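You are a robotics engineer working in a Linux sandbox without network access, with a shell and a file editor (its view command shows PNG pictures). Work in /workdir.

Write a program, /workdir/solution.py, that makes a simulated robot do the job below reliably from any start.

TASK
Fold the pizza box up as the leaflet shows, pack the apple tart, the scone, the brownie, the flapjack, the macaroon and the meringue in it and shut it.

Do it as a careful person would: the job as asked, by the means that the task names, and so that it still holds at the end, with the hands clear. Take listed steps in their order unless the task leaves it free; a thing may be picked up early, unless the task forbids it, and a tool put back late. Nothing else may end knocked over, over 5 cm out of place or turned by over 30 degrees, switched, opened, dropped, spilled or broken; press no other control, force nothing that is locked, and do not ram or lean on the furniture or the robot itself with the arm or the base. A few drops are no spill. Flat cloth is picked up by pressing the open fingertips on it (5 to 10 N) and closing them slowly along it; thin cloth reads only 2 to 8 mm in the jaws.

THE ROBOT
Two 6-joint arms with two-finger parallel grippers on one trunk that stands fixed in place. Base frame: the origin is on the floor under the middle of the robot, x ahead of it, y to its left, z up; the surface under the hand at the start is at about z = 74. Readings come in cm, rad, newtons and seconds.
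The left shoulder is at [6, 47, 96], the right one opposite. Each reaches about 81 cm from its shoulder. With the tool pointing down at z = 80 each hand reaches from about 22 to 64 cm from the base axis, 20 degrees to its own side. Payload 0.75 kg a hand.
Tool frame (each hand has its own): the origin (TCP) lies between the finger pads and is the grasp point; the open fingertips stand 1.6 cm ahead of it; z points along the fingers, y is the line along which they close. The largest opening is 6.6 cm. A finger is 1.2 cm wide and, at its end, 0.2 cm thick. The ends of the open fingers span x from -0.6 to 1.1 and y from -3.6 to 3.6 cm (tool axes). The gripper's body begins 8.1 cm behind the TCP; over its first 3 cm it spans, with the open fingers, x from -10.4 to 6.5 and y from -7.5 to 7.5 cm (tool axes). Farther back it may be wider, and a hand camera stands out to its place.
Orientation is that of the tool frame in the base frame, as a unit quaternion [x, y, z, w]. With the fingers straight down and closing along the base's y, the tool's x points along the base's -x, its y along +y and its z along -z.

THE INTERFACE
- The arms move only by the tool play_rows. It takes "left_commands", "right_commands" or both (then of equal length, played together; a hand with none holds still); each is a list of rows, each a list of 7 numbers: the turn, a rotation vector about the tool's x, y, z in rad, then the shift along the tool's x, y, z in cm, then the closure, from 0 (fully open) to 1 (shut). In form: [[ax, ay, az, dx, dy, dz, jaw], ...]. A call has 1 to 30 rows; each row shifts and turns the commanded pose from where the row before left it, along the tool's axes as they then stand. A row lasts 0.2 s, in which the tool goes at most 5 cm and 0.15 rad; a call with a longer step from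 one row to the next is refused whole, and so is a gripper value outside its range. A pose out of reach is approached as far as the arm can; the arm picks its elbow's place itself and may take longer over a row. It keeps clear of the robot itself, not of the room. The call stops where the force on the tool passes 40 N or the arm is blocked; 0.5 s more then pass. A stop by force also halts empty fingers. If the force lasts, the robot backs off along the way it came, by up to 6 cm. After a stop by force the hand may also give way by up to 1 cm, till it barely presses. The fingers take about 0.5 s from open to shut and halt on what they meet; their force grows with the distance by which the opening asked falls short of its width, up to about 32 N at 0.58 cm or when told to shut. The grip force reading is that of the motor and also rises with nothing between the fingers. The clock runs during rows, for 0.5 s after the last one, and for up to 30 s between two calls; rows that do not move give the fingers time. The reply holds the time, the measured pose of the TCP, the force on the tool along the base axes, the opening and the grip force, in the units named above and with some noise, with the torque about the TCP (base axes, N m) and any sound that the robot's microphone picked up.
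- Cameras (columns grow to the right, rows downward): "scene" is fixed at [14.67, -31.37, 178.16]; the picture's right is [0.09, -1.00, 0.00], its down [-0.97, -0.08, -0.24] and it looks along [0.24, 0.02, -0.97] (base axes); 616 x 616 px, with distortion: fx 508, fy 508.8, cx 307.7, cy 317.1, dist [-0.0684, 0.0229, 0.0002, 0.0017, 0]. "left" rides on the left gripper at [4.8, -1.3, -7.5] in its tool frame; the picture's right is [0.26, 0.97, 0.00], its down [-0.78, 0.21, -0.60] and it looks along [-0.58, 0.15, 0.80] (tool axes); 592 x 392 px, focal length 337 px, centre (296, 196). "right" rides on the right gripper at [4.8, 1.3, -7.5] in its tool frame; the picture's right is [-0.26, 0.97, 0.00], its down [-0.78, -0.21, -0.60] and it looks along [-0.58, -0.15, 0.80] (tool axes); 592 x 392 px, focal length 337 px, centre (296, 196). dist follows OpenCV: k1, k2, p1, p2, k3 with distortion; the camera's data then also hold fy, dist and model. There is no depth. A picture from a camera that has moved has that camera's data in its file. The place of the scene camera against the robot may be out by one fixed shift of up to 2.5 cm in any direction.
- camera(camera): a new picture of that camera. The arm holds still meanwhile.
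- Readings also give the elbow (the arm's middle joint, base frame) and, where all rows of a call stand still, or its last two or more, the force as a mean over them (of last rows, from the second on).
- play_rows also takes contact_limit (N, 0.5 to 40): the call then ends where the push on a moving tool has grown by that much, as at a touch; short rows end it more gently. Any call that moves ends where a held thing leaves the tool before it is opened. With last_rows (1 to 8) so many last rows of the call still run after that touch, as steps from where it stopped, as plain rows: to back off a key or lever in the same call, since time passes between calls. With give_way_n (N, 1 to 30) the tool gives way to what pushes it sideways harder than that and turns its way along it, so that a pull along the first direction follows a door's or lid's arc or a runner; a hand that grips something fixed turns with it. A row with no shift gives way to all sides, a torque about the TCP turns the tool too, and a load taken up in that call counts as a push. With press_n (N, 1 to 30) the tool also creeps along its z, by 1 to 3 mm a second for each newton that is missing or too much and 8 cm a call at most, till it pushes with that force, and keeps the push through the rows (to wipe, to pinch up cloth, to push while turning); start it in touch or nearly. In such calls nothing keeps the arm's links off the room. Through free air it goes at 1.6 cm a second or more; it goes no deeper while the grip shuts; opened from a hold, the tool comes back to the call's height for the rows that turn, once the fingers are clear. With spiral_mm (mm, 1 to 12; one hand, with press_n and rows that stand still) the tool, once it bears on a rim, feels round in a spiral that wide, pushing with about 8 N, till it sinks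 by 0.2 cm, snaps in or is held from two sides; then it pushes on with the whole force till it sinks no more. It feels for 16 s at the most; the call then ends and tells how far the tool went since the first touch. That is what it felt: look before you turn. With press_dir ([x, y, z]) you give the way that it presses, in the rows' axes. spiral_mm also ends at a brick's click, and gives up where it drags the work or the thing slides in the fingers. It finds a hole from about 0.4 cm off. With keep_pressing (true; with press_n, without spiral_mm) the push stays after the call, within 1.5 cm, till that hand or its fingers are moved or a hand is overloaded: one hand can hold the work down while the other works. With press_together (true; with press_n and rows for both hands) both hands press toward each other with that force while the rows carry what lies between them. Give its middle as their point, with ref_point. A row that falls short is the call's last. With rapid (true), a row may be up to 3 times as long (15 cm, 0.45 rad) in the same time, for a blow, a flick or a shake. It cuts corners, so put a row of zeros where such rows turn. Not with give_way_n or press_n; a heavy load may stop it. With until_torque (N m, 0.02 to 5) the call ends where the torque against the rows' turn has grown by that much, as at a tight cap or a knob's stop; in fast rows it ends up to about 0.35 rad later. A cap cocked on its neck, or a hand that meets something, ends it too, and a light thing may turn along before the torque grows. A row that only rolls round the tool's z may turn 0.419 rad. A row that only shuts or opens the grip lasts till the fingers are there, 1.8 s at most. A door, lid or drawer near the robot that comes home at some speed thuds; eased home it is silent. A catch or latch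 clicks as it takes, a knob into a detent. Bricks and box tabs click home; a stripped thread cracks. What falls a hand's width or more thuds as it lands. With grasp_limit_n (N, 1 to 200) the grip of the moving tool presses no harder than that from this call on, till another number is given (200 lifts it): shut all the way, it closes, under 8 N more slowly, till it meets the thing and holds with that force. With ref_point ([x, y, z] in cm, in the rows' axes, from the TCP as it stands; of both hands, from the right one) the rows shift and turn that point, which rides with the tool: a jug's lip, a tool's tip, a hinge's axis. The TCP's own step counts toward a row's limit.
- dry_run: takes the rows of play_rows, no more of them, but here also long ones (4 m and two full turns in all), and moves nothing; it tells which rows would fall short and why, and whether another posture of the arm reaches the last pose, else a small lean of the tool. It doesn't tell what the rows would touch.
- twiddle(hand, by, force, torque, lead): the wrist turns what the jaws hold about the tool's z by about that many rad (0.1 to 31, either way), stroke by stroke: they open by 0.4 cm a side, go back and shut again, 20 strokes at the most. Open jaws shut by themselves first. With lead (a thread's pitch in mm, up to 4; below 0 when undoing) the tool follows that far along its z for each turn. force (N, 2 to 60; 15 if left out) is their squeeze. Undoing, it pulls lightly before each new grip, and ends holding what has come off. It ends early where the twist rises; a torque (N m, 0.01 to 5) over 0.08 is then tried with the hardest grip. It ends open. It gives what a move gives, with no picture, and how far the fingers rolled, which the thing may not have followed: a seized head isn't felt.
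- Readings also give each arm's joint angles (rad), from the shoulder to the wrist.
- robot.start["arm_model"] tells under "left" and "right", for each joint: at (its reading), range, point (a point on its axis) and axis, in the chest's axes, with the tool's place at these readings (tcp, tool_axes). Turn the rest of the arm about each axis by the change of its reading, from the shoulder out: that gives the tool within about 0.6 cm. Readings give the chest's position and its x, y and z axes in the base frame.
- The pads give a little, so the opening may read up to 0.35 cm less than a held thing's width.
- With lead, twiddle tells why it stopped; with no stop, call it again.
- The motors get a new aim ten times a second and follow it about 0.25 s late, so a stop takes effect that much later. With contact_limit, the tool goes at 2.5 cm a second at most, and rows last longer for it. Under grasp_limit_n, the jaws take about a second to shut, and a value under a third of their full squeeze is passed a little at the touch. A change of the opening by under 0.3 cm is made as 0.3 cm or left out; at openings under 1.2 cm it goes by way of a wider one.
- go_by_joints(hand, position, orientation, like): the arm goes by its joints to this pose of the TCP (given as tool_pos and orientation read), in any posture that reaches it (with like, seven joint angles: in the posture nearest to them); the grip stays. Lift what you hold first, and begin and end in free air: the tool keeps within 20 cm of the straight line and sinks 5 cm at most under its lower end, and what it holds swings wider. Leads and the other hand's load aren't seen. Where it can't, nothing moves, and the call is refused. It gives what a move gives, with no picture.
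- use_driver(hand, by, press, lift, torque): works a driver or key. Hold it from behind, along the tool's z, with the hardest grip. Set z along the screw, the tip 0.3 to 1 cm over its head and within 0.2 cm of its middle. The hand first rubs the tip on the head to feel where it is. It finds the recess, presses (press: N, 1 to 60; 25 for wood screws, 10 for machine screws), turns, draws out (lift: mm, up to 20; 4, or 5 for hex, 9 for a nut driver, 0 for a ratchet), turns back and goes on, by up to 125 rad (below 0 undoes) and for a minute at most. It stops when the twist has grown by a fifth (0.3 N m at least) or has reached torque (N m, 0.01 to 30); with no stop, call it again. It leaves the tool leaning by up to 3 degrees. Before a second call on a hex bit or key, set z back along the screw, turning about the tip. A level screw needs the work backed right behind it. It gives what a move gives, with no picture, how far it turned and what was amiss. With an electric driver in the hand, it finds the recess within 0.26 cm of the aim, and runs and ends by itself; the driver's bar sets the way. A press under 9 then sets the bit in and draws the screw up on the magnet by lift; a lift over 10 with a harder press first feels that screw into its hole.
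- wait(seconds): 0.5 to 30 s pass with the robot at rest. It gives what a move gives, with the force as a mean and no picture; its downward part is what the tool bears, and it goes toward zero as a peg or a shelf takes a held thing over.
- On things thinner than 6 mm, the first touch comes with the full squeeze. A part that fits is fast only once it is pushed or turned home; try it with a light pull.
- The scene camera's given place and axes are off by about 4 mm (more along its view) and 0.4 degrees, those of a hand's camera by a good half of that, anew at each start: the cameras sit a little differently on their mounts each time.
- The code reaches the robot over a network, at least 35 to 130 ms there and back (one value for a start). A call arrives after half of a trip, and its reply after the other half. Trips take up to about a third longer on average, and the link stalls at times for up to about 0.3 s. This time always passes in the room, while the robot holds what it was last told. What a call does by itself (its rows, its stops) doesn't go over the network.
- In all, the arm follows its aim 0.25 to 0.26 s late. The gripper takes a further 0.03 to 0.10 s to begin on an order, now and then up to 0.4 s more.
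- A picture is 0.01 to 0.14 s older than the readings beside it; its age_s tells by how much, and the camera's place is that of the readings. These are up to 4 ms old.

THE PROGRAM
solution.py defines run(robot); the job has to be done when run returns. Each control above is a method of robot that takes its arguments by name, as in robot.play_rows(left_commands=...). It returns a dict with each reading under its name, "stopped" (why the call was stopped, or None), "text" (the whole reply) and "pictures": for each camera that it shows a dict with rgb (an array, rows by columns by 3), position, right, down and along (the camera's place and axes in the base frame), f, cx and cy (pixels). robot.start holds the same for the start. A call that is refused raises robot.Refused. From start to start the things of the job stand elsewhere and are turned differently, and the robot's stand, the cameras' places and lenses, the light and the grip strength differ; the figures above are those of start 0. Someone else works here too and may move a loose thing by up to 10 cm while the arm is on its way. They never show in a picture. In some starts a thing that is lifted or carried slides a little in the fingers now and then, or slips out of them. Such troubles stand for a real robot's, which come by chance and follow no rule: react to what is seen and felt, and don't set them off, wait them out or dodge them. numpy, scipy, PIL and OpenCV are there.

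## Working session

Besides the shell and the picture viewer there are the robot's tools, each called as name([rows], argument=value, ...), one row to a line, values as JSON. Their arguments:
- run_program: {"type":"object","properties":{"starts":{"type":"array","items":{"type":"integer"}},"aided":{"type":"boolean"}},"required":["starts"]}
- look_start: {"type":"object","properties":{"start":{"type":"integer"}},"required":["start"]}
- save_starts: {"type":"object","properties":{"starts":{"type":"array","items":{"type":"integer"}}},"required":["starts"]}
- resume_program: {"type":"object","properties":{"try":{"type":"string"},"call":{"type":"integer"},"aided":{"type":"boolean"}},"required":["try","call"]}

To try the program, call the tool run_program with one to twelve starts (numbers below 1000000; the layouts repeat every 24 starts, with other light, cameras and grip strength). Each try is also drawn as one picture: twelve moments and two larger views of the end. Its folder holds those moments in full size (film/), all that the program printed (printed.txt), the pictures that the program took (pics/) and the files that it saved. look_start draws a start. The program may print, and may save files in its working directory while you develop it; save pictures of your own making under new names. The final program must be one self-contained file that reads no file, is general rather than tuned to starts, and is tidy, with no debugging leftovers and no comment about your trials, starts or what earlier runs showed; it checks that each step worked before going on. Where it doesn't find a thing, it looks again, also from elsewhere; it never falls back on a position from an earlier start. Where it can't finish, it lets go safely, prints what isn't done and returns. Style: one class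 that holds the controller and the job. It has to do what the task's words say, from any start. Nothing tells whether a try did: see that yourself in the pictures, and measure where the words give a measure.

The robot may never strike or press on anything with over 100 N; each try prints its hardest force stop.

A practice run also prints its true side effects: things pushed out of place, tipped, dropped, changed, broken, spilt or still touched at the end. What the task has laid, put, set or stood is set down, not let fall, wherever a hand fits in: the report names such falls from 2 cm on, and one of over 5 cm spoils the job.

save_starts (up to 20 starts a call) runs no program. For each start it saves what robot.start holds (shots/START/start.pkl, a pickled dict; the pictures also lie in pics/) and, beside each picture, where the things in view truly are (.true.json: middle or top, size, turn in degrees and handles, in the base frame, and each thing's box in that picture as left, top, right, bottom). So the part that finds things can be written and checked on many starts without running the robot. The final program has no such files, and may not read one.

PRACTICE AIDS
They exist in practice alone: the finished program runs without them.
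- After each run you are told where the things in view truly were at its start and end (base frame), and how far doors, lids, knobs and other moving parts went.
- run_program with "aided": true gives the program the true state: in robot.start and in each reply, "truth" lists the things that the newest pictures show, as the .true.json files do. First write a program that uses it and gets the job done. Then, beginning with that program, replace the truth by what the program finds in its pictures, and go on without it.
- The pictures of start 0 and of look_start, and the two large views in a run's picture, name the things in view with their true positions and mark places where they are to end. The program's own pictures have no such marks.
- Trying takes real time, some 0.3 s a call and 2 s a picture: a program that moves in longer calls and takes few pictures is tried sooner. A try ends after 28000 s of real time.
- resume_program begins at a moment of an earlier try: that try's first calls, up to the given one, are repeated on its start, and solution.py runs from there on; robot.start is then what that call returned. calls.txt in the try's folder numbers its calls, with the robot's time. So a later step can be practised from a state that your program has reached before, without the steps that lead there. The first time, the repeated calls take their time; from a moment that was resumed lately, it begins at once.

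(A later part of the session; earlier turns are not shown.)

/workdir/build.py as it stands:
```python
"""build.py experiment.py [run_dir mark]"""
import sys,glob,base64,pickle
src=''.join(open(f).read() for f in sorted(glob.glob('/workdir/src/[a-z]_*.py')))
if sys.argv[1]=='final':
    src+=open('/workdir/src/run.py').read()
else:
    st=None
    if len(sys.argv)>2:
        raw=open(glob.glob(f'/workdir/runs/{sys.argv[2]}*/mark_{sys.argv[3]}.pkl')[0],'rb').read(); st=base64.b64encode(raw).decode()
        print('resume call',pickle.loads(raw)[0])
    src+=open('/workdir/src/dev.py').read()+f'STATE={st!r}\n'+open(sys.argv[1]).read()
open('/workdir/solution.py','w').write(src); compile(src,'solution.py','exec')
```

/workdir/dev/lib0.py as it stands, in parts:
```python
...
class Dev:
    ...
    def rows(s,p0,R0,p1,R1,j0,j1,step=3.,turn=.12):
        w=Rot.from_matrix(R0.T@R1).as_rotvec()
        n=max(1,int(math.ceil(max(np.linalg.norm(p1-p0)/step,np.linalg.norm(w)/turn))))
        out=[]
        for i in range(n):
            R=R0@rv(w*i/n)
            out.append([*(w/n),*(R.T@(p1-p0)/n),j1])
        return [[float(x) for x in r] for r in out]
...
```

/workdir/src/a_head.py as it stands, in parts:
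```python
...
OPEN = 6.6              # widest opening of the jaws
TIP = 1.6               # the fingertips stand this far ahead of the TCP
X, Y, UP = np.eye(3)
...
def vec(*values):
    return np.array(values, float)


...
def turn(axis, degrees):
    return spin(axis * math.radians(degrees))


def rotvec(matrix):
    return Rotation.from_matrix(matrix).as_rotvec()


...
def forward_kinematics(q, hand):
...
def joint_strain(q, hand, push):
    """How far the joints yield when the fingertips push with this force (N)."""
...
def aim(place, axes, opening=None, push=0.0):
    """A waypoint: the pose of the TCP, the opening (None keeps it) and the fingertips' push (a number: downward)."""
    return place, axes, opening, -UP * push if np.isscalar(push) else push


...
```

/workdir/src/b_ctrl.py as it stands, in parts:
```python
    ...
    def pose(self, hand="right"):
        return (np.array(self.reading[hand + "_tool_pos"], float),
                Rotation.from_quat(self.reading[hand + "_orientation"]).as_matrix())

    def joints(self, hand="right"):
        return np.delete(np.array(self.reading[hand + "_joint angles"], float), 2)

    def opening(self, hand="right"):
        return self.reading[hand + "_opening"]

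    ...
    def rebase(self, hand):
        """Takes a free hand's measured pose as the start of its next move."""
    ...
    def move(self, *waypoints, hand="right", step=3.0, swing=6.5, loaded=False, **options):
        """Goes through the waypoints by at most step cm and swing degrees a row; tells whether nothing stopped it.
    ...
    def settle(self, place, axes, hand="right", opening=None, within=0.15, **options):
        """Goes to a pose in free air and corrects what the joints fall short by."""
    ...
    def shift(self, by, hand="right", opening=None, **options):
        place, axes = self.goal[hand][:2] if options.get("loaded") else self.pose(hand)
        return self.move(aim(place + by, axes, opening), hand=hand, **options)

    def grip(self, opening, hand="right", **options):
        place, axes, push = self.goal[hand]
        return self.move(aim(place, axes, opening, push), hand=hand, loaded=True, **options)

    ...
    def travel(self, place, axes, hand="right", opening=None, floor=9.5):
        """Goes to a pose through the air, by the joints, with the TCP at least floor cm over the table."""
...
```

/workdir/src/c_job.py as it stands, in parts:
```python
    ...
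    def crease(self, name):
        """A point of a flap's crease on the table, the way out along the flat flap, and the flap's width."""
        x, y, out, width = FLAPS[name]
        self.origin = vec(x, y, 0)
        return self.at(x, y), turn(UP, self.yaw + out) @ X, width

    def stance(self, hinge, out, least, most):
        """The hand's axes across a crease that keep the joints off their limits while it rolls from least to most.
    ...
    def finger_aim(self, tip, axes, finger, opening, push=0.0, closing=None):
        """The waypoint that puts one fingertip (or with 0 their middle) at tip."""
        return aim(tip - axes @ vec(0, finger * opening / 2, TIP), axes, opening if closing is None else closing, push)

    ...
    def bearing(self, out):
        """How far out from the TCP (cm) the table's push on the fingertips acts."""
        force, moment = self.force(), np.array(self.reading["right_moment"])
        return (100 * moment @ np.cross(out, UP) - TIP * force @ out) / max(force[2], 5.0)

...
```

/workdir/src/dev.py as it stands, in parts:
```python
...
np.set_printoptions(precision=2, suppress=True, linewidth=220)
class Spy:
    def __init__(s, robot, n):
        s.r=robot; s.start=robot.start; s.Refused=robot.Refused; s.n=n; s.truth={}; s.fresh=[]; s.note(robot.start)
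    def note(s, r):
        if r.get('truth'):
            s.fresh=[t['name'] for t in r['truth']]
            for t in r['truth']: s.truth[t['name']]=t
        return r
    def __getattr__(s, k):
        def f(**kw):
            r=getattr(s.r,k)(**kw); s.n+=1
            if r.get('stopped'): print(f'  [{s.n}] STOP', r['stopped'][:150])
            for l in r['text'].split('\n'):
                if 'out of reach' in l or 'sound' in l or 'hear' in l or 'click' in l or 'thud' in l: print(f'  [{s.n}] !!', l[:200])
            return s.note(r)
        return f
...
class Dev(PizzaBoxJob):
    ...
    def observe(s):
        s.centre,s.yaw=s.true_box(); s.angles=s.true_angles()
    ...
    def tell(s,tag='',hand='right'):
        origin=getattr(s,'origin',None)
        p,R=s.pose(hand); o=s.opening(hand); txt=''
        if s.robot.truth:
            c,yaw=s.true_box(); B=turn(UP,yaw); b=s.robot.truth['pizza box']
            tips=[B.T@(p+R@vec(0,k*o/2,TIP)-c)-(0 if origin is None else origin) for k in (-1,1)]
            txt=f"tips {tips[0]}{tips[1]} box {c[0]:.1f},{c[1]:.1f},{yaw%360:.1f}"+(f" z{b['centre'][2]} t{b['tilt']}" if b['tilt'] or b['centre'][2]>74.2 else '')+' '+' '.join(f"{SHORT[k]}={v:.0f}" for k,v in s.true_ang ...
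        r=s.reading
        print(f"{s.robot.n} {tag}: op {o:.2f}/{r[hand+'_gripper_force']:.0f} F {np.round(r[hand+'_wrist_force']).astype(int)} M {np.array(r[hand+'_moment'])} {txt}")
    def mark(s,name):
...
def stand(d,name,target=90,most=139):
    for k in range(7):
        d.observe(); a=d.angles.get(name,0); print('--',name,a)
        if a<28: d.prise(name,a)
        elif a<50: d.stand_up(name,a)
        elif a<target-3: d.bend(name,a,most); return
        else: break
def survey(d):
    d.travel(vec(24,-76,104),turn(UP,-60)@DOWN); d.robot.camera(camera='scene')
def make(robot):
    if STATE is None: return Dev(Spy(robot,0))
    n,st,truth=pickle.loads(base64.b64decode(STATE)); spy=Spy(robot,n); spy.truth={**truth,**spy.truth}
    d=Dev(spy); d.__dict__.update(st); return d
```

```bash
cd /workdir; cut -c1-175 runs/023_start9/printed.txt | sed 's/stopped in row//; s/(the readings.*//' | head -75
```

```text
7  down: op 6.58/0 F [-1 -2 20] M [0.08 0.78 0.07] tips [-0.74  0.25  1.03][5.81 0.1  0.43] box 51.5,-33.4,176.1 
8  lev -5.8 told 23 b 0.47: op 6.61/0 F [-6 -2 25] M [-0.05  0.88 -0.04] tips [-0.79  0.24  0.86][5.8  0.05 0.4 ] box 51.5,-33.4,176.1 
9  lev -4.6 told 26 b 0.30: op 6.58/0 F [-6 -2 28] M [-0.05  0.65 -0.13] tips [-0.79  0.25  0.75][5.78 0.03 0.42] box 51.5,-33.4,176.1 
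10  lev -3.4 told 26 b -0.49: op 6.55/0 F [-9 -2 26] M [-0.11 -0.68 -0.38] tips [-0.8   0.21  0.73][5.74 0.17 0.43] box 51.5,-33.4,176.1 
11  pinch: op 5.43/15 F [-9 -2 23] M [-0.11 -0.47 -0.2 ] tips [-0.75  0.21  0.72][4.67 0.21 0.44] box 51.5,-33.4,176.1 
12  rolled: op 5.35/15 F [-15  -2  28] M [-0.18 -0.67 -0.26] tips [-0.85 -0.11  0.73][ 4.38 -0.06  1.87] box 51.5,-33.3,176.2 Rs=17
13  rolled: op 4.23/0 F [-9  0 17] M [-0.04  0.02  0.06] tips [-0.39 -0.29  0.59][ 2.19 -0.24  3.94] box 52.0,-33.6,175.2 Rs=16
RESULT try0 right side: ok=False press 28 limit 17 level -3.4 inset 0.43 rest 16.2
18  down: op 6.61/0 F [-3 -1 24] M [0.   0.83 0.11] tips [-0.78  0.12  1.03][5.8  0.04 0.43] box 53.4,-34.4,173.2 Rs=16
19  lev -5.8 told 23 b 0.45: op 6.61/0 F [-6 -2 29] M [-0.03  0.95  0.02] tips [-0.8   0.2   0.85][5.79 0.06 0.42] box 53.4,-34.4,173.2 Rs=16
20  lev -4.6 told 24 b -0.35: op 6.58/0 F [-11  -2  29] M [-0.15 -0.5  -0.64] tips [-0.86  0.18  0.72][5.71 0.02 0.42] box 53.4,-34.4,173.2 Rs=16
21  pinch: op 4.82/11 F [-12   0  23] M [-0.1  -0.12 -0.13] tips [-0.48  0.13  0.72][4.33 0.13 0.43] box 53.3,-34.3,173.5 Rs=17
RESULT try1 right side: ok=False press 30 limit 21 level -4.6 inset -0.18 rest 16.7
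28  down: op 6.61/0 F [-2 -1 22] M [-0.02  0.71  0.09] tips [-0.7   0.    1.06][ 5.88 -0.05  0.44] box 55.2,-34.7,171.6 Rs=17
29  lev -5.8 told 22 b 0.42: op 6.61/0 F [-5 -2 24] M [ 0.01  0.74 -0.07] tips [-0.72  0.06  0.9 ][ 5.88 -0.07  0.43] box 55.2,-34.7,171.6 Rs=17
30  lev -4.6 told 25 b 0.10: op 6.58/0 F [-5 -1 25] M [-0.03  0.24 -0.28] tips [-0.74  0.07  0.74][ 5.83 -0.06  0.43] box 55.2,-34.7,171.6 Rs=17
31  lev -3.9 told 27 b -0.37: op 6.55/0 F [-9 -1 29] M [-0.13 -0.55 -0.42] tips [-0.74  0.06  0.72][ 5.8  -0.01  0.42] box 55.2,-34.7,171.6 Rs=17
32  pinch: op 5.52/7 F [-8  0 24] M [-0.11  0.22  0.05] tips [-0.68  0.03  0.76][4.83 0.02 0.46] box 55.2,-34.7,171.7 Rs=17
33  rolled: op 4.76/9 F [-6  2 21] M [-0.21 -0.53 -0.14] tips [-0.54 -0.28  0.75][ 4.13 -0.18  1.69] box 55.1,-34.7,171.9 Rs=32
RESULT try2 right side: ok=False press 28 limit 13 level -3.9 inset 0.52 rest 17.1
38  down: op 6.61/0 F [ 9  8 16] M [ 0.49 -0.14 -0.1 ] tips [0.4  0.54 1.03][ 0.29 -6.03  0.36] box 56.0,-35.1,172.2 Rs=17
39  lev -5.8 told 26 b 0.41: op 6.61/0 F [10  8 28] M [ 0.87 -0.2  -0.08] tips [0.44 0.56 0.81][ 0.27 -6.03  0.35] box 56.0,-35.1,172.2 Rs=17
40  lev -4.6 told 27 b 0.38: op 6.61/0 F [12 10 18] M [ 0.61 -0.18 -0.2 ] tips [0.5  0.59 0.73][ 0.28 -6.01  0.37] box 56.0,-35.1,172.2 Rs=17
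41  lev -3.4 told 34 b 0.46: op 6.61/0 F [ 9  7 37] M [ 1.25 -0.16 -0.04] tips [0.46 0.62 0.49][ 0.22 -5.99  0.33] box 56.0,-35.1,172.2 Rs=17
42  lev -2.2 told 31 b -0.03: op 6.61/0 F [14 12 24] M [ 0.15 -0.14 -0.36] tips [0.52 0.65 0.45][ 0.25 -5.95  0.39] box 56.0,-35.1,172.2 Rs=17
43  lev -1.5 told 35 b -0.27: op 6.52/0 F [12 12 32] M [-0.36  0.   -0.42] tips [0.52 0.62 0.44][ 0.38 -5.9   0.4 ] box 56.0,-35.1,172.2 Rs=17
44  pinch: op 5.94/15 F [13 15 33] M [-0.06 -0.03 -0.3 ] tips [0.57 0.6  0.43][ 0.53 -5.34  0.35] box 56.0,-34.9,172.0 Rs=17
45  rolled: op 5.85/15 F [12 12 33] M [-0.88  0.12 -0.25] tips [0.49 0.67 0.61][ 0.57 -5.07  1.7 ] box 56.1,-35.3,173.1 Rs=17 Wt=7 Iw=7
  [46] STOP  8 (right hand): the force on the tool passed its limit at 50 N 
46  rolled: op 5.01/0 F [-3 -1  6] M [-0.1   0.06 -0.05] tips [0.26 1.19 0.57][ 0.11 -1.94  4.48] box 56.0,-35.5,173.6 Rs=17 Iw=15
RESULT try0 inner wall: ok=False press 28 limit 17 level -1.5 inset 0.39 rest 14.9
53  down: op 6.58/1 F [ 8  6 20] M [ 0.66 -0.07 -0.08] tips [-0.66  0.5   0.99][-0.81 -6.05  0.36] box 56.1,-36.5,172.3 Rs=17 Iw=15
54  lev -5.8 told 26 b 0.42: op 6.61/2 F [10  7 28] M [ 0.89 -0.26 -0.16] tips [-0.54  0.58  0.81][-0.81 -6.01  0.35] box 56.1,-36.5,172.3 Rs=17 Iw=15
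55  lev -4.6 told 27 b 0.40: op 6.61/1 F [15 10 17] M [ 0.59 -0.28 -0.29] tips [-0.46  0.66  0.69][-0.72 -5.94  0.38] box 56.1,-36.5,172.3 Rs=17 Iw=15
  [56] STOP  2 (right hand): the force on the tool passed its limit at 44 N 
56  lev -3.4 told 37 b 0.59: op 6.58/0 F [-3 -2  1] M [ 0.15 -0.03 -0.03] tips [-0.37  0.67  0.62][-0.7  -5.9   0.43] box 56.1,-36.5,172.3 Rs=17 Iw=15
  [57] STOP  6 (right hand): the force on the tool passed its limit at 42 N 
57  lev -2.2 told 47 b 0.22: op 6.55/0 F [-2 -2  1] M [ 0.03 -0.07  0.01] tips [-0.31  0.72  0.52][-0.56 -5.82  0.44] box 56.1,-36.5,172.3 Rs=17 Iw=15
  [58] STOP  8 (right hand): the force on the tool passed its limit at 46 N 
58  lev -1.5 told 57 b 0.09: op 6.58/0 F [-2  0  2] M [ 0.02  0.01 -0.02] tips [-0.24  0.8   0.52][-0.4  -5.78  0.46] box 56.1,-36.5,172.3 Rs=17 Iw=15
  [59] STOP  8 (right hand): the force on the tool passed its limit at 47 N 
59  lev -0.8 told 67 b -0.00: op 6.58/1 F [-1  0  3] M [-0.01 -0.02 -0.03] tips [-0.23  0.86  0.52][-0.32 -5.71  0.46] box 56.0,-36.6,172.6 Rs=17 Iw=15
  [60] STOP  8 (right hand): the force on the tool passed its limit at 47 N 
60  lev -0.1 told 77 b -0.03: op 6.55/0 F [-1  0  2] M [-0.01  0.03 -0.04] tips [-0.23  0.82  0.54][-0.2  -5.73  0.48] box 56.0,-36.6,172.6 Rs=17 Iw=15
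  [61] STOP  8 (right hand): the force on the tool passed its limit at 53 N 
61  lev 0.6 told 87 b 0.03: op 6.55/0 F [-3 -2  2] M [-0.03 -0.05  0.  ] tips [-0.21  0.83  0.53][-0.05 -5.72  0.46] box 56.0,-36.6,172.6 Rs=17 Iw=15
  [62] STOP  8 (right hand): the force on the tool passed its limit at 43 N 
62  lev 1.3 told 97 b -0.11: op 6.58/0 F [-1 -1  3] M [-0.05 -0.01 -0.07] tips [-0.17  0.82  0.54][ 0.09 -5.76  0.47] box 56.0,-36.6,172.3 Rs=17 Iw=15
  [63] STOP  7 (right hand): the force on the tool passed its limit at 47 N 
63  lev 2.0 told 107 b 0.03: op 6.55/0 F [-1  0  3] M [ 0.   -0.02  0.01] tips [-0.14  0.83  0.53][ 0.28 -5.7   0.47] box 56.0,-36.6,172.3 Rs=17 Iw=15
  [64] STOP  8 (right hand): the force on the tool passed its limit at 48 N 
64  lev 2.7 told 117 b -0.04: op 6.55/0 F [-1  0  2] M [-0.03 -0.05 -0.01] tips [-0.15  0.8   0.54][ 0.4  -5.72  0.48] box 56.0,-36.6,172.3 Rs=17 Iw=15
  [65] STOP  7 (right hand): the force on the tool passed its limit at 53 N 
65  lev 3.4 told 127 b 0.12: op 6.55/0 F [-1 -1  3] M [ 0.01 -0.08  0.01] tips [-0.2   0.8   0.56][ 0.41 -5.72  0.49] box 55.9,-36.6,172.6 Rs=17 Iw=15
  [66] STOP  7 (right hand): the force on the tool passed its limit at 52 N 
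66  pinch: op 5.99/2 F [-1  0  4] M [-0.1   0.03 -0.01] tips [-0.19  0.71  0.57][ 0.39 -5.25  0.49] box 55.9,-36.6,172.6 Rs=17 Iw=15
  [67] STOP  7 (right hand): the force on the tool passed its limit at 48 N 
67  rolled: op 5.85/2 F [0 0 0] M [ 0.06 -0.07  0.01] tips [-0.17  0.5   0.63][ 0.43 -5.32  0.63] box 55.8,-36.8,172.6 Rs=17 Iw=16
RESULT try1 inner wall: ok=False press 30 limit 21 level 3.4 inset 0.44 rest 16.8
74  down: op 6.61/0 F [ 5  6 16] M [ 0.56 -0.04 -0.02] tips [0.28 0.42 1.  ][ 0.27 -6.15  0.27] box 56.1,-37.8,171.4 Rs=17 Iw=17
75  lev -5.8 told 26 b 0.42: op 6.58/0 F [ 8  5 29] M [ 0.91 -0.02  0.01] tips [0.35 0.44 0.81][ 0.27 -6.12  0.23] box 56.1,-37.8,171.4 Rs=17 Iw=17
76  lev -4.6 told 26 b 0.36: op 6.61/0 F [12  9 14] M [ 0.47 -0.18 -0.29] tips [0.49 0.52 0.7 ][ 0.34 -6.07  0.31] box 56.1,-37.8,171.4 Rs=17 Iw=17
77  lev -3.4 told 36 b 0.45: op 6.61/0 F [11  7 37] M [ 1.25 -0.05 -0.06] tips [0.45 0.53 0.5 ][ 0.26 -6.07  0.25] box 56.1,-37.8,171.4 Rs=17 Iw=17
78  lev -2.2 told 33 b 0.24: op 6.61/0 F [17 10 21] M [ 0.51 -0.17 -0.3 ] tips [0.56 0.59 0.4 ][ 0.34 -6.02  0.33] box 56.1,-37.8,171.4 Rs=17 Iw=17
  [79] STOP  1 (right hand): the force on the tool passed its limit at 43 N 
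79  lev -1.5 told 38 b 0.26: op 6.58/0 F [-4 -2  2] M [ 0.04 -0.04  0.03] tips [0.59 0.58 0.44][ 0.42 -6.    0.37] box 56.1,-37.8,171.4 Rs=17 Iw=17
  [80] STOP  7 (right hand): the force on the tool passed its limit at 42 N 
80  lev -0.8 told 48 b 0.06: op 6.61/0 F [-2 -1  2] M [-0.01 -0.02 -0.02] tips [0.59 0.6  0.42][ 0.55 -6.01  0.35] box 56.1,-37.8,171.4 Rs=17 Iw=17
  [81] STOP  8 (right hand): the force on the tool passed its limit at 43 N 
81  lev -0.1 told 58 b 0.09: op 6.61/0 F [-3 -1  3] M [ 0.01 -0.02 -0.01] tips [0.61 0.62 0.44][ 0.82 -5.99  0.37] box 56.1,-37.8,171.4 Rs=17 Iw=17
  [82] STOP  7 (right hand): the force on the tool passed its limit at 45 N 
82  lev 0.6 told 68 b -0.05: op 6.61/0 F [-3 -2  2] M [-0.05 -0.02 -0.03] tips [0.65 0.59 0.43][ 1.03 -6.01  0.38] box 56.1,-37.9,171.4 Rs=17 Iw=17
  [83] STOP  8 (right hand): the force on the tool passed its limit at 48 N 
83  lev 1.3 told 78 b 0.09: op 6.61/0 F [-2 -1  2] M [-0.01 -0.08 -0.02] tips [0.6  0.57 0.45][ 1.07 -6.02  0.38] box 56.0,-37.9,171.7 Rs=17 Iw=17
  [84] STOP  8 (right hand): the force on the tool passed its limit at 45 N 
```

```bash
cd /workdir; grep -h RESULT runs/023_*/printed.txt; cut -c1-175 runs/023_start16/printed.txt | sed 's/stopped in row//; s/(the readings.*//' | head -32
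```

```text
RESULT try0 right side: ok=False press 28 limit 17 level -3.2 inset 0.21 rest 0.0
RESULT try1 right side: ok=False press 30 limit 21 level -3.9 inset 0.54 rest 0.0
RESULT try2 right side: ok=False press 28 limit 13 level -4.6 inset -0.08 rest -0.0
RESULT try0 inner wall: ok=False press 28 limit 17 level -5.8 inset 0.03 rest 0.5
RESULT try1 inner wall: ok=False press 30 limit 21 level -5.8 inset -0.17 rest 0.9
RESULT try2 inner wall: ok=False press 28 limit 13 level -5.8 inset 0.59 rest -0.0
RESULT try0 lid flap: ok=False press 28 limit 17 level 1.6 inset -0.20 rest 0.1
RESULT try0 right side: ok=False press 28 limit 17 level -3.4 inset -0.46 rest 0.0
RESULT try1 right side: ok=False press 30 limit 21 level -3.4 inset 0.11 rest 0.0
RESULT try2 right side: ok=False press 28 limit 13 level -2.7 inset -0.14 rest -0.0
RESULT try0 inner wall: ok=False press 28 limit 17 level 2.9 inset 0.35 rest -0.0
RESULT try1 inner wall: ok=False press 30 limit 21 level -2.7 inset 0.21 rest 28.0
RESULT try2 inner wall: ok=False press 28 limit 13 level 2.9 inset 0.64 rest 28.5
RESULT try0 right lid wing: ok=False press 28 limit 17 level -3.4 inset 1.08 rest 21.2
RESULT try1 right lid wing: ok=False press 30 limit 21 level -3.4 inset 0.00 rest 22.2
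RESULT try2 right lid wing: ok=False press 28 limit 13 level -3.4 inset 1.04 rest 51.7
RESULT try0 lid flap: ok=True press 28 limit 17 level -3.2 inset 1.36 rest 27.1
RESULT try0 right side: ok=False press 28 limit 17 level -3.4 inset 0.43 rest 16.2
RESULT try1 right side: ok=False press 30 limit 21 level -4.6 inset -0.18 rest 16.7
RESULT try2 right side: ok=False press 28 limit 13 level -3.9 inset 0.52 rest 17.1
RESULT try0 inner wall: ok=False press 28 limit 17 level -1.5 inset 0.39 rest 14.9
RESULT try1 inner wall: ok=False press 30 limit 21 level 3.4 inset 0.44 rest 16.8
RESULT try2 inner wall: ok=False press 28 limit 13 level 3.4 inset 0.30 rest 16.8
RESULT try0 right lid wing: ok=False press 28 limit 17 level -3.9 inset 1.35 rest 0.5
RESULT try1 right lid wing: ok=False press 30 limit 21 level -3.9 inset 1.12 rest 25.2
RESULT try2 right lid wing: ok=False press 28 limit 13 level -3.9 inset 0.87 rest 47.6
RESULT try0 lid flap: ok=False press 28 limit 17 level -3.4 inset 1.57 rest 24.5
RESULT try1 lid flap: ok=False press 30 limit 21 level -3.2 inset 1.15 rest 25.2
RESULT try2 lid flap: ok=False press 28 limit 13 level -3.4 inset 1.29 rest 25.2
8  down: op 6.60/0 F [-7 -5 30] M [0.04 1.26 0.31] tips [-0.58  0.39  0.87][5.99 0.27 0.3 ] box 51.8,-34.3,175.7 
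9  lev -5.8 told 15 b 0.45: op 6.60/0 F [-13  -7  28] M [-0.11  1.04  0.18] tips [-0.59  0.43  0.77][5.99 0.29 0.3 ] box 51.8,-34.3,175.7 
10  lev -4.6 told 15 b -0.21: op 6.60/0 F [-16  -6  28] M [-0.27 -0.12 -0.33] tips [-0.59  0.48  0.59][6.   0.34 0.29] box 51.8,-34.3,175.7 
11  lev -3.9 told 15 b -0.14: op 6.47/0 F [-12  -6  25] M [-0.26 -0.03 -0.01] tips [-0.59  0.51  0.6 ][5.87 0.48 0.3 ] box 52.0,-34.2,175.6 
12  lev -3.2 told 17 b -0.52: op 6.44/0 F [-14  -5  28] M [-0.34 -0.73 -0.4 ] tips [-0.63  0.47  0.58][5.8  0.46 0.34] box 52.0,-34.2,175.8 
13  pinch: op 5.21/15 F [-11  -3  20] M [-0.11 -0.2   0.1 ] tips [-0.03  0.49  0.57][5.17 0.58 0.29] box 52.6,-34.2,175.5 
14  rolled: op 4.39/0 F [-9 -2 17] M [-0.17 -0.22 -0.12] tips [0.39 0.76 0.58][4.68 0.71 1.5 ] box 53.4,-34.1,175.8 
RESULT try0 right side: ok=False press 28 limit 17 level -3.2 inset 0.21 rest 0.0
19  down: op 6.57/0 F [-1 -2 21] M [0.08 0.83 0.14] tips [-0.72  0.14  0.9 ][5.83 0.03 0.31] box 53.7,-34.1,176.2 
20  lev -5.8 told 25 b 0.42: op 6.57/0 F [-5 -2 26] M [0.   0.78 0.  ] tips [-0.73  0.19  0.75][5.82 0.05 0.27] box 53.7,-34.1,176.2 
21  lev -4.6 told 29 b 0.28: op 6.57/0 F [-3 -1 27] M [ 0.01  0.54 -0.12] tips [-0.73  0.27  0.62][5.83 0.08 0.29] box 53.7,-34.1,176.2 
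22  lev -3.9 told 31 b -0.31: op 6.57/0 F [-5  0 29] M [-0.15 -0.49 -0.48] tips [-0.73  0.28  0.59][5.83 0.11 0.3 ] box 53.7,-34.1,176.2 
  [23] STOP  1 (right hand): the force on the tool passed its limit at 40 N 
23  pinch: op 5.54/4 F [0 1 4] M [-0.06 -0.15  0.01] tips [-0.29  0.37  0.61][5.24 0.44 0.31] box 53.8,-34.1,176.0 
24  rolled: op 4.22/0 F [-13  -4  23] M [-0.18 -0.26 -0.06] tips [0.4  0.37 0.57][4.53 0.34 1.45] box 54.2,-34.2,177.0 
RESULT try1 right side: ok=False press 30 limit 21 level -3.9 inset 0.54 rest 0.0
29  down: op 6.60/1 F [-4 -2 25] M [0.03 1.04 0.16] tips [-0.7   0.11  0.86][5.87 0.02 0.27] box 54.9,-34.2,177.9 
30  lev -5.8 told 19 b 0.45: op 6.60/0 F [-10  -4  26] M [-0.02  0.93  0.08] tips [-0.71  0.18  0.75][5.88 0.05 0.29] box 54.9,-34.2,177.9 
31  lev -4.6 told 21 b -0.22: op 6.60/1 F [-13  -3  27] M [-0.17 -0.19 -0.46] tips [-0.73  0.19  0.58][5.86 0.06 0.29] box 54.9,-34.2,177.9 
32  pinch: op 4.92/0 F [-4  1 14] M [ 0.05  0.37 -0.03] tips [0.31 0.   0.62][ 5.21 -0.21  0.28] box 56.1,-34.4,179.4 
RESULT try2 right side: ok=False press 28 limit 13 level -4.6 inset -0.08 rest -0.0
37  down: op 6.60/0 F [ 8  7 16] M [ 0.64 -0.2  -0.24] tips [0.33 0.44 0.8 ][ 0.24 -6.13  0.15] box 56.5,-34.4,179.7 
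38  lev -5.8 told 27 b -0.26: op 6.57/0 F [10  9 30] M [-0.35  0.08 -0.45] tips [0.41 0.52 0.75][ 0.34 -6.02  0.15] box 56.5,-34.4,179.7 
39  pinch: op 5.58/14 F [ 6 10 29] M [0.26 0.03 0.03] tips [0.46 0.22 0.72][ 0.57 -5.33  0.16] box 56.4,-34.4,179.5 
40  rolled: op 4.85/0 F [ 7 10 21] M [-0.32  0.1   0.12] tips [0.72 0.12 0.42][ 0.83 -4.66  1.26] box 56.4,-34.9,180.3 
RESULT try0 inner wall: ok=False press 28 limit 17 level -5.8 inset 0.03 rest 0.5
46  down: op 6.60/0 F [ 8  7 19] M [ 0.75  0.01 -0.16] tips [0.39 0.31 0.81][ 0.34 -6.26  0.16] box 56.4,-35.3,180.3 
47  lev -5.8 told 27 b -0.28: op 6.60/0 F [10 10 31] M [-0.41  0.15 -0.42] tips [0.4  0.33 0.75][ 0.35 -6.24  0.15] box 56.4,-35.3,180.3 
48  pinch: op 5.38/9 F [ 5 10 32] M [0.56 0.14 0.05] tips [0.42 0.02 0.7 ][ 0.56 -5.33  0.16] box 56.4,-35.2,180.3 
RESULT try1 inner wall: ok=False press 30 limit 21 level -5.8 inset -0.17 rest 0.9
55  down: op 6.60/0 F [ 8  5 19] M [ 0.72  0.02 -0.17] tips [0.31 0.43 0.8 ][ 0.22 -6.14  0.14] box 56.5,-37.6,179.9 
56  lev -5.8 told 24 b -0.27: op 6.57/0 F [ 7  7 29] M [-0.39  0.13 -0.36] tips [0.3  0.42 0.74][ 0.28 -6.12  0.14] box 56.5,-37.6,179.9 
```

```bash
cd /workdir; python3 - <<'EOF'
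import re
s=open('src/dev.py').read()
s=s.replace("class Spy:","LOG=open('log.txt','w')\ndef log(*a):\n    print(*a,file=LOG); LOG.flush()\nclass Spy:")
s=s.replace("print(f'  [{s.n}] STOP', r['stopped'][:150])","log(f'  [{s.n}] STOP', r['stopped'].replace('stopped in ','').replace(' (right hand)','')[:70])")
s=s.replace("print(f'  [{s.n}] !!', l[:200])","log(f'  [{s.n}] !!', l[:200])")
s=s.replace("""        print(f"{s.robot.n} {tag}: op""","""        log(f"{s.robot.n} {tag}: op""")
s=s.replace("print('--',name,a)","log('--',name,a)")
open('src/dev.py','w').write(s)
EOF
cat > tmp/e.py <<'EOF'
def bear(d,way,press,**options):
    place,axes=d.pose(); rows=[]; down=axes.T@-UP
    for p,R,o,_ in way:
        d.closure['right']=d.closure['right'] if o is None else float(np.clip(1-o/OPEN,0,1))
        rows.append([float(v) for v in (*rotvec(axes.T@R),*(axes.T@(p-place)),d.closure['right'])]); place,axes=p,R
    d.reading=d.robot.play_rows(right_commands=rows,press_n=press,press_dir=[float(v) for v in down],**options)
    d.command.pop('right',None); d.rebase('right')
    return not d.reading['stopped']
def prise2(d,name,press=24,limit=18,total=48,tag=''):
    hinge,out,width=d.crease(name); axis=np.cross(out,UP)
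    axes,outer,heel,most=d.stance(hinge,out,-8,total)
    if most<total-1: log('   skip',name,most); return None
    wide=min(OPEN,width+1.8); edge=hinge+out*width+UP*heel
    log('--',name,'heel',heel)
    above=d.finger_aim(edge+out*0.8+UP*0.7,turn(axis,-8)@axes,outer,wide)
    d.travel(above[0]+UP,above[1],opening=wide); d.settle(*above[:2])
    p,R=d.pose()
    bear(d,[aim(p-out*k,R) for k in (0,0,0,0,0,0.3,0.6,0.9,1.2,1.2)],3); d.tell(' slid')
    p,R=d.pose(); tip=p+R@vec(0,outer*wide/2,TIP)
    bear(d,[aim(p,R)]*5,16,keep_pressing=True); d.tell(f' pressed b {d.bearing(out)/wide:.2f}'); log(d.reading['text'][:600])
    p,R=d.pose(); tip=p+R@vec(0,outer*wide/2,TIP)
    bear(d,[d.finger_aim(tip,turn(axis,r)@R,outer,wide) for r in [0,0,*np.arange(0.5,11,0.5)]],16,until_torque=0.6); 
    p,R=d.pose(); level=math.degrees(math.asin(outer*R[2,1])); d.tell(f' level {level:.1f} b {d.bearing(out)/wide:.2f}'); log(d.reading['text'][:300])
    anchor=p+R@vec(0,-outer*wide/2,TIP)
    way=[aim(p,R)]*3
    for roll,closed,slide in [(0,0.3,0.1),(0,0.45,0.3)]+[(r,0.45+r*0.03,0.3+r*0.025) for r in np.linspace(1.5,24,11)]+[(r,1.17+(r-24)*0.04,0.9) for r in np.linspace(28,total,6)]:
        o=wide-min(closed-0.3,1.2)
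        way.append(d.finger_aim(anchor-out*slide,turn(axis,roll)@R,-outer,o,0,wide-closed))
    way+=[way[-1]]*(30-len(way))
    bear(d,way,press,grasp_limit_n=limit,keep_pressing=True); d.tell(' rolled'); log(d.reading['text'][:300])
    ok=d.reading['right_gripper_force']>6
    d.grip(OPEN,grasp_limit_n=200); d.tell(' opened')
    d.shift(4*UP,step=1.5)
    d.observe()
    txt=f'RESULT {tag} {name}: ok={ok} press {press} limit {limit} level {level:.1f} rest {d.angles.get(name)}'; log(txt); print(txt)
    return d.angles.get(name)>10
def run(robot):
    d=make(robot); survey(d); d.observe()
    for name in ('right side','inner wall','right lid wing','lid flap'):
        for k,(p,l) in enumerate([(24,18),(26,18)]):
            d.observe()
            h=d.crease(name)[0]
            if h[0]<29: print('   near',name); break
            try: r=prise2(d,name,p,l,tag=f'try{k}')
            except Unfinished as e: print('   unreachable',name); break
            if r is None or r: break
EOF
python3 build.py tmp/e.py
```

```text
(no output)
```

run_program(starts=[16], aided=true)

```text
start 16: the program ran to its end; ended at 196 s after 77 calls; force stops 8, the hardest at 56 N; side effects: none; picture: runs/024_start16/film.png
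truly, at the start (base frame, cm): pizza box middle [51.8, -34.3, 74.1], turned 176.0 degrees; apple tart middle [33.5, -2.8, 74.9], turned -94.0 degrees; pizza box inside top [51.8, -34.4, 74.3], turned 176.0 degrees; scone middle [39.8, -0.9, 75.2], turned -86.0 degrees; brownie middle [48.9, 5.7, 75.0], turned -76.0 degrees; flapjack middle [48.2, -2.0, 74.9], turned -3.0 degrees; macaroon middle [59.1, 7.7, 75.2], turned -111.0 degrees; meringue middle [54.9, -8.5, 75.2], turned -60.0 degrees; pizza box right front ear middle [40.7, -20.6, 74.1], turned to -0.0 degrees (shut 90.0, open 0.0); pizza box right side middle [39.7, -33.4, 74.1], turned to 0.0 degrees (shut 90.0, open 0.0); pizza box wall top middle [53.0, -18.8, 74.1], turned to -0.0 degrees (shut 90.0, open 0.0); pizza box inner wall middle [53.2, -16.0, 74.1], turned to 0.0 degrees (shut 90.0, open 0.0); pizza box front wall middle [52.8, -21.6, 74.1], turned to -0.0 degrees (shut 90.0, open 0.0); pizza box right back ear middle [38.8, -45.9, 74.1], turned to 0.0 degrees (shut 90.0, open 0.0)
truly, at the end (base frame, cm): pizza box middle [56.8, -27.7, 74.3], turned -169.0 degrees; apple tart middle [33.5, -2.8, 74.9], turned -94.0 degrees; pizza box inside top [56.8, -27.8, 74.4], turned -169.0 degrees; scone middle [39.8, -0.9, 75.2], turned -86.0 degrees; brownie middle [48.9, 5.7, 75.0], turned -76.0 degrees; flapjack middle [48.1, -2.0, 74.9], turned -3.0 degrees; macaroon middle [59.1, 7.7, 75.2], turned -111.0 degrees; meringue middle [53.2, -0.8, 75.2], turned -25.0 degrees; pizza box lid flap middle [64.0, -63.5, 75.5], turned to 0.1 degrees (shut 90.0, open 0.0); pizza box lid middle [61.7, -52.0, 74.9], turned to 1.0 degrees (shut 90.0, open 0.0); pizza box left lid wing middle [72.7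, -50.1, 75.0], turned to 0.3 degrees (shut 90.0, open 0.0); pizza box right lid wing middle [50.8, -54.5, 75.2], turned to 6.0 degrees (shut 90.0, open 0.0); pizza box back wall middle [59.3, -40.1, 74.4], turned to 1.3 degrees (shut 90.0, open 0.0); pizza box left back ear middle [71.2, -37.7, 74.4], turned to 0.5 degrees (shut 90.0, open 0.0); pizza box right back ear middle [47.4, -42.4, 74.4], turned to 1.0 degrees (shut 90.0, open 0.0); leaflet middle [83.0, -30.9, 87.3], turned -83.0 degrees
truly, parts that move: pizza box right front ear turns from 90 (shut) to 0 (open) degrees: -0 at the start, -0.3 to 0.1 on the way, 0.1 at the end; pizza box right side turns from 90 (shut) to 0 (open) degrees: 0 at the start, -0.1 to 4.3 on the way, 0.1 at the end; pizza box wall top turns from 90 (shut) to 0 (open) degrees: -0 at the start, -0.5 to 12.2 on the way, -0.2 at the end; pizza box inner wall turns from 90 (shut) to 0 (open) degrees: 0 at the start, 0 to 13 on the way, 0.9 at the end; pizza box front wall turns from 90 (shut) to 0 (open) degrees: -0 at the start, -0.7 to 7.9 on the way, 0.1 at the end; pizza box right back ear turns from 90 (shut) to 0 (open) degrees: 0 at the start, -0.1 to 1.2 on the way, 1 at the end; pizza box right lid wing turns from 90 (shut) to 0 (open) degrees: 0 at the start, 0 to 6 on the way, 6 at the end; pizza box lid flap turns from 90 (shut) to 0 (open) degrees: 0 at the start, 0 to 0.1 on the way, 0.1 at the end
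RESULT try0 right side: ok=False press 24 limit 18 level 2.1 rest 0.6
RESULT try1 right side: ok=False press 26 limit 18 level 0.8 rest 0.1
RESULT try0 inner wall: ok=False press 24 limit 18 level -4.2 rest 0.0
RESULT try1 inner wall: ok=False press 26 limit 18 level -2.2 rest 0.9
RESULT try0 right lid wing: ok=False press 24 limit 18 level 2.5 rest 0.8
RESULT try1 right lid wing: ok=False press 26 limit 18 level 1.8 rest 6.0
RESULT try0 lid flap: ok=False press 24 limit 18 level 1.1 rest 0.1
RESULT try1 lid flap: ok=False press 26 limit 18 level 1.1 rest 0.1
```

```bash
cd /workdir; ls runs/024*; cut -c1-260 runs/024*/log.txt | head -90
```

```text
calls.txt
film
film.png
log.txt
pics
printed.txt
solution.py
-- right side heel 0.0
6  slid: op 6.60/0 F [-3  0 -1] M [ 0.02 -0.1   0.03] tips [-1.53 -0.15  1.09][ 5.01 -0.13  0.2 ] box 52.2,-34.4,175.8 
7  pressed b 0.48: op 6.60/0 F [-8 -3 20] M [-0.09  0.76  0.11] tips [-1.59 -0.22  0.92][ 4.94 -0.17  0.01] box 52.2,-34.4,175.8 
time: 18.2
left_tool_pos: [28.4, 5.25, 106.53]
left_orientation: [0.003, 1.0, 0.007, -0.003]
left_wrist_force: [0.1, 0.9, -0.4]
left_mean force: [-0.8, 0.81, -0.71]
left_moment: [-0.05, -0.06, -0.01]
left_opening: 6.6
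left_gripper_force: 0.1
left_joint angles: [1.079, 0.447, 0.0, 0.923, 0.0, 1.789, 1.073]
left_elbow: [14.59, 30.91, 120.51]
right_tool_pos: [40.68, -33.38, 76.05]
right_orientation: [-0.682, 0.728, -0.051, 0.046]
right_wrist_force: [-8.4, -3.4, 19.6]
right_mean force: [-10.09, -3.36, 19.73]
right_still pressing with: 16
right_moment: [-0.09, 0.76, 0.11]
right_opening: 6.6
right_g
8  level 2.1 b -0.64: op 6.57/0 F [-13  -3  21] M [-0.35 -0.68  0.02] tips [-1.6  -0.17  0.24][ 4.96 -0.2   0.48] box 52.3,-34.4,175.8 Rs=4
time: 25.0
left_tool_pos: [28.39, 5.25, 106.54]
left_orientation: [0.003, 1.0, 0.008, -0.003]
left_wrist_force: [-0.3, 0.2, 0.1]
left_moment: [-0.05, -0.03, 0.02]
left_opening: 6.6
left_gripper_force: 0.0
left_joint angles: [1.079, 0.447, 0.0, 0.922, 0.0, 1.791, 1.073]
left_elbow: [14.59, 30.91, 120
  [9] STOP row 25: the force on the tool passed its limit at 42 N (the readings a
9  rolled: op 4.39/0 F [ 0 -1  6] M [-0.08 -0.03  0.  ] tips [-1.68  0.12  0.59][1.16 0.1  3.94] box 52.8,-34.3,175.7 
time: 30.6
left_tool_pos: [28.39, 5.27, 106.55]
left_orientation: [0.003, 1.0, 0.008, -0.003]
left_wrist_force: [-1.6, 2.3, -1.4]
left_mean force: [-0.3, 0.7, -0.42]
left_moment: [-0.07, -0.07, 0.0]
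left_opening: 6.6
left_gripper_force: 0.1
left_joint angles: [1.079, 0.447, 0.0, 0.922, 0.0, 1.791, 1
10  opened: op 6.30/0 F [-4  0 15] M [-0.2   0.21  0.02] tips [-1.71  0.09  0.57][2.34 0.05 5.39] box 53.3,-34.2,176.2 
RESULT try0 right side: ok=False press 24 limit 18 level 2.1 rest 0.6
-- right side heel 0.30320109139869905
16  slid: op 6.60/0 F [-4 -2  4] M [-0.04  0.1   0.05] tips [-2.44 -0.07  1.49][ 4.08 -0.11  0.44] box 53.1,-34.3,176.4 
17  pressed b 0.40: op 6.60/0 F [-6 -2 14] M [-0.03  0.47  0.01] tips [-2.48 -0.06  1.45][ 4.04 -0.15  0.41] box 53.2,-34.3,176.5 
time: 43.5
left_tool_pos: [28.4, 5.25, 106.6]
left_orientation: [0.003, 1.0, 0.007, -0.003]
left_wrist_force: [-0.4, -0.1, -0.4]
left_mean force: [-0.65, 1.06, -0.68]
left_moment: [-0.04, -0.01, 0.02]
left_opening: 6.6
left_gripper_force: 0.1
left_joint angles: [1.079, 0.447, 0.0, 0.918, 0.0, 1.792, 1.073]
left_elbow: [14.7, 30.81, 120.5]
right_tool_pos: [42.52, -34.01, 76.44]
right_orientation: [-0.679, 0.715, 0.042, 0.16]
right_wrist_force: [-5.9, -1.6, 14.1]
right_mean force: [-8.98, -3.78, 18.48]
right_still pressing with: 16
right_moment: [-0.03, 0.47, 0.01]
right_opening: 6.6
right_gripp
18  level 0.8 b -0.61: op 6.44/0 F [-12  -5  20] M [-0.27 -0.6  -0.26] tips [-2.61  0.19  0.43][3.82 0.09 0.51] box 53.3,-34.3,176.4 
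time: 48.7
left_tool_pos: [28.41, 5.24, 106.6]
left_orientation: [0.003, 1.0, 0.007, -0.003]
left_wrist_force: [0.6, 0.5, -0.6]
left_moment: [0.0, -0.02, -0.02]
left_opening: 6.6
left_gripper_force: 0.0
left_joint angles: [1.079, 0.449, 0.0, 0.918, 0.0, 1.792, 1.073]
left_elbow: [14.7, 30.81, 120.5]
  [19] STOP row 20: the force on the tool passed its limit at 40 N (the readings a
19  rolled: op 5.21/0 F [-1  0  7] M [-0.08  0.05 -0.08] tips [-3.06  0.75  0.6 ][1.21 0.48 3.57] box 53.7,-34.1,176.5 
time: 53.3
left_tool_pos: [28.41, 5.26, 106.61]
left_orientation: [0.002, 1.0, 0.008, -0.004]
left_wrist_force: [-1.4, 3.2, -1.4]
left_moment: [-0.08, -0.04, -0.01]
left_opening: 6.6
left_gripper_force: 0.1
left_joint angles: [1.079, 0.449, 0.0, 0.918, 0.0, 1.794, 1.073]
left_elbow: [14.7, 30.81, 12
20  opened: op 6.44/0 F [-3  0  9] M [-0.06  0.07 -0.02] tips [-3.34  0.64  0.62][1.98 0.34 4.24] box 53.9,-34.1,176.7 
RESULT try1 right side: ok=False press 26 limit 18 level 0.8 rest 0.1
-- inner wall heel 0.30320109139869916
26  slid: op 6.60/0 F [4 7 4] M [ 0.27 -0.06 -0.01] tips [0.07 0.23 0.91][ 0.07 -6.33  0.17] box 53.9,-34.1,176.7 
```

```bash
cd /workdir; cat > tmp/e.py <<'EOF'
def bear(d,way,press,**options):
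    place,axes=d.pose(); rows=[]; down=axes.T@-UP
    for p,R,o,_ in way:
        d.closure['right']=d.closure['right'] if o is None else float(np.clip(1-o/OPEN,0,1))
        rows.append([float(v) for v in (*rotvec(axes.T@R),*(axes.T@(p-place)),d.closure['right'])]); place,axes=p,R
    d.reading=d.robot.play_rows(right_commands=rows,press_n=press,press_dir=[float(v) for v in down],**options)
    d.command.pop('right',None); d.rebase('right')
    return not d.reading['stopped']
def give(d,push):
    q=d.joints(); a=forward_kinematics(q,'right'); b=forward_kinematics(q+joint_strain(q,'right',push),'right')
    return b[0]+TIP*b[1][:,2]-a[0]-TIP*a[1][:,2]
def prise2(d,name,press=20,limit=16,total=46,tag=''):
    hinge,out,width=d.crease(name); axis=np.cross(out,UP)
    axes,outer,heel,most=d.stance(hinge,out,-8,total)
    if most<total-1: log('   skip',name,most); return None
    wide=min(OPEN,width+2.0); edge=hinge+out*width+UP*heel
    log('--',name,'heel',heel)
    above=d.finger_aim(edge+out*0.7+UP*0.7,turn(axis,-7)@axes,outer,wide)
    d.travel(above[0]+UP,above[1],opening=wide); d.settle(*above[:2])
    p,R=d.pose()
    bear(d,[aim(p-out*k,R) for k in (0,0,0,0,0.4,0.8,1.2,1.2)],2.5); d.tell(' slid')
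    p,R=d.pose(); tip=p+R@vec(0,outer*wide/2,TIP)
    lat=give(d,-UP*press-out*0.45*press)*vec(1,1,0); log('lat',lat)
    way=[aim(p+lat*k,R) for k in (0.3,0.6,1,1)]
    anchor=tip+lat-turn(axis,4.4)@R[:,1]*outer*wide
    for r in np.arange(-6,4,1.0).tolist()+np.arange(4,21,2.0).tolist():
        closed=np.interp(r,[-5,-4,8,20],[0,0.3,1.1,1.4]); slide=np.interp(r,[-7,20],[0,0.8])
        Rr=turn(axis,r+7)@R; o=wide-min(closed,1.0)
        if r<=-2.6: way.append(d.finger_aim(tip+lat-out*slide,Rr,outer,o,0,wide-closed))
        else: way.append(d.finger_aim(anchor-out*(slide+wide-o),Rr,-outer,o,0,wide-closed))
    way+=[way[-1]]
    bear(d,way,press,grasp_limit_n=limit,keep_pressing=True); d.tell(' rolled')
    if d.reading['right_gripper_force']>6:
        p,R=d.pose(); o=d.opening(); anchor=p+R@vec(0,-outer*o/2,TIP)
        way=[d.finger_aim(anchor,turn(axis,r)@R,-outer,o-r*0.015,0,o-0.6-r*0.04) for r in np.linspace(0,total-20,8)[1:]]
        bear(d,way+way[-1:]*8,press-4,keep_pressing=True); d.tell(' rolled')
    ok=d.reading['right_gripper_force']>6
    p,R=d.pose(); o=d.opening()
    d.move(aim(p+0.3*UP,R,min(OPEN,o+1.5)),aim(p+4*UP,R),grasp_limit_n=200,step=1.0); d.tell(' off')
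    d.observe()
    txt=f'RESULT {tag} {name}: ok={ok} press {press} limit {limit} rest {d.angles.get(name)}'; log(txt); print(txt)
    return d.angles.get(name)>10
def run(robot):
    d=make(robot); survey(d); d.observe()
    for name in ('right side','inner wall','right lid wing'):
        for k,(p,l) in enumerate([(20,16),(22,18)]):
            d.observe()
            h=d.crease(name)[0]
            if h[0]<29: print('   near',name); break
            try: r=prise2(d,name,p,l,tag=f'try{k}')
            except Unfinished as e: print('   unreachable',name); break
            if r is None or r: break
EOF
python3 build.py tmp/e.py
```

```text
(no output)
```

run_program(starts=[16], aided=true)

```text
start 16: the program ran to its end; ended at 81 s after 29 calls; force stops 3, the hardest at 50 N; side effects: none; picture: runs/025_start16/film.png
truly, at the start (base frame, cm): pizza box middle [51.8, -34.3, 74.1], turned 176.0 degrees; apple tart middle [33.5, -2.8, 74.9], turned -94.0 degrees; pizza box inside top [51.8, -34.4, 74.3], turned 176.0 degrees; scone middle [39.8, -0.9, 75.2], turned -86.0 degrees; brownie middle [48.9, 5.7, 75.0], turned -76.0 degrees; flapjack middle [48.2, -2.0, 74.9], turned -3.0 degrees; macaroon middle [59.1, 7.7, 75.2], turned -111.0 degrees; meringue middle [54.9, -8.5, 75.2], turned -60.0 degrees; pizza box right front ear middle [40.7, -20.6, 74.1], turned to -0.0 degrees (shut 90.0, open 0.0); pizza box right side middle [39.7, -33.4, 74.1], turned to 0.0 degrees (shut 90.0, open 0.0); pizza box wall top middle [53.0, -18.8, 74.1], turned to -0.0 degrees (shut 90.0, open 0.0); pizza box inner wall middle [53.2, -16.0, 74.1], turned to 0.0 degrees (shut 90.0, open 0.0); pizza box front wall middle [52.8, -21.6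, 74.1], turned to -0.0 degrees (shut 90.0, open 0.0); pizza box right back ear middle [38.8, -45.9, 74.1], turned to 0.0 degrees (shut 90.0, open 0.0)
truly, at the end (base frame, cm): pizza box middle [57.7, -42.4, 74.2], turned -179.0 degrees; apple tart middle [33.5, -2.8, 74.9], turned -94.0 degrees; scone middle [39.8, -0.9, 75.2], turned -86.0 degrees; brownie middle [48.9, 5.7, 75.0], turned -76.0 degrees; flapjack middle [48.2, -2.0, 74.9], turned -3.0 degrees; macaroon middle [59.1, 7.7, 75.2], turned -111.0 degrees; meringue middle [54.9, -8.5, 75.2], turned -60.0 degrees; pizza box right lid wing middle [46.7, -67.7, 74.2], turned to 0.2 degrees (shut 90.0, open 0.0); pizza box lid middle [57.9, -67.2, 74.1], turned to 0.1 degrees (shut 90.0, open 0.0); pizza box right back ear middle [45.7, -55.1, 74.2], turned to 0.1 degrees (shut 90.0, open 0.0); pizza box lid flap middle [58.0, -78.9, 74.2], turned to 0.1 degrees (shut 90.0, open 0.0); pizza box back wall middle [57.8, -55.1, 74.2], turned to -0.1 degrees (shut 90.0, open 0.0); pizza box left lid wing middle [69.1, -67.5, 74.2], turned to 0.0 degrees (shut 90.0, open 0.0); pizza box right side middle [45.5, -42.5, 74.2], turned to 0.1 degrees (shut 90.0, open 0.0); pizza box left back ear middle [70.0, -54.9, 74.2], turned to 0.0 degrees (shut 90.0, open 0.0); pizza box left side middle [69.9, -42.3, 74.2], turned to 0.1 degrees (shut 90.0, open 0.0)
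truly, parts that move: pizza box right front ear turns from 90 (shut) to 0 (open) degrees: -0 at the start, -0 to 0.1 on the way, 0 at the end; pizza box right side turns from 90 (shut) to 0 (open) degrees: 0 at the start, 0 to 0.8 on the way, 0.1 at the end; pizza box wall top turns from 90 (shut) to 0 (open) degrees: -0 at the start, -0 to 0.6 on the way, 0.6 at the end; pizza box inner wall turns from 90 (shut) to 0 (open) degrees: 0 at the start, -0.4 to 0 on the way, -0.4 at the end; pizza box front wall turns from 90 (shut) to 0 (open) degrees: -0 at the start, -0.1 to 0.1 on the way, 0 at the end; pizza box right back ear turns from 90 (shut) to 0 (open) degrees: 0 at the start, 0 to 0.1 on the way, 0.1 at the end; pizza box right lid wing turns from 90 (shut) to 0 (open) degrees: 0 at the start, 0 to 0.2 on the way, 0.2 at the end; pizza box lid flap turns from 90 (shut) to 0 (open) degrees: 0 at the start, 0 to 0.1 on the way, 0.1 at the end
RESULT try0 right side: ok=False press 20 limit 16 rest 0.8
RESULT try1 right side: ok=False press 22 limit 18 rest 0.1
RESULT try0 inner wall: ok=False press 20 limit 16 rest -0.3
RESULT try1 inner wall: ok=False press 22 limit 18 rest -0.4
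RESULT try0 right lid wing: ok=False press 20 limit 16 rest 0.2
```

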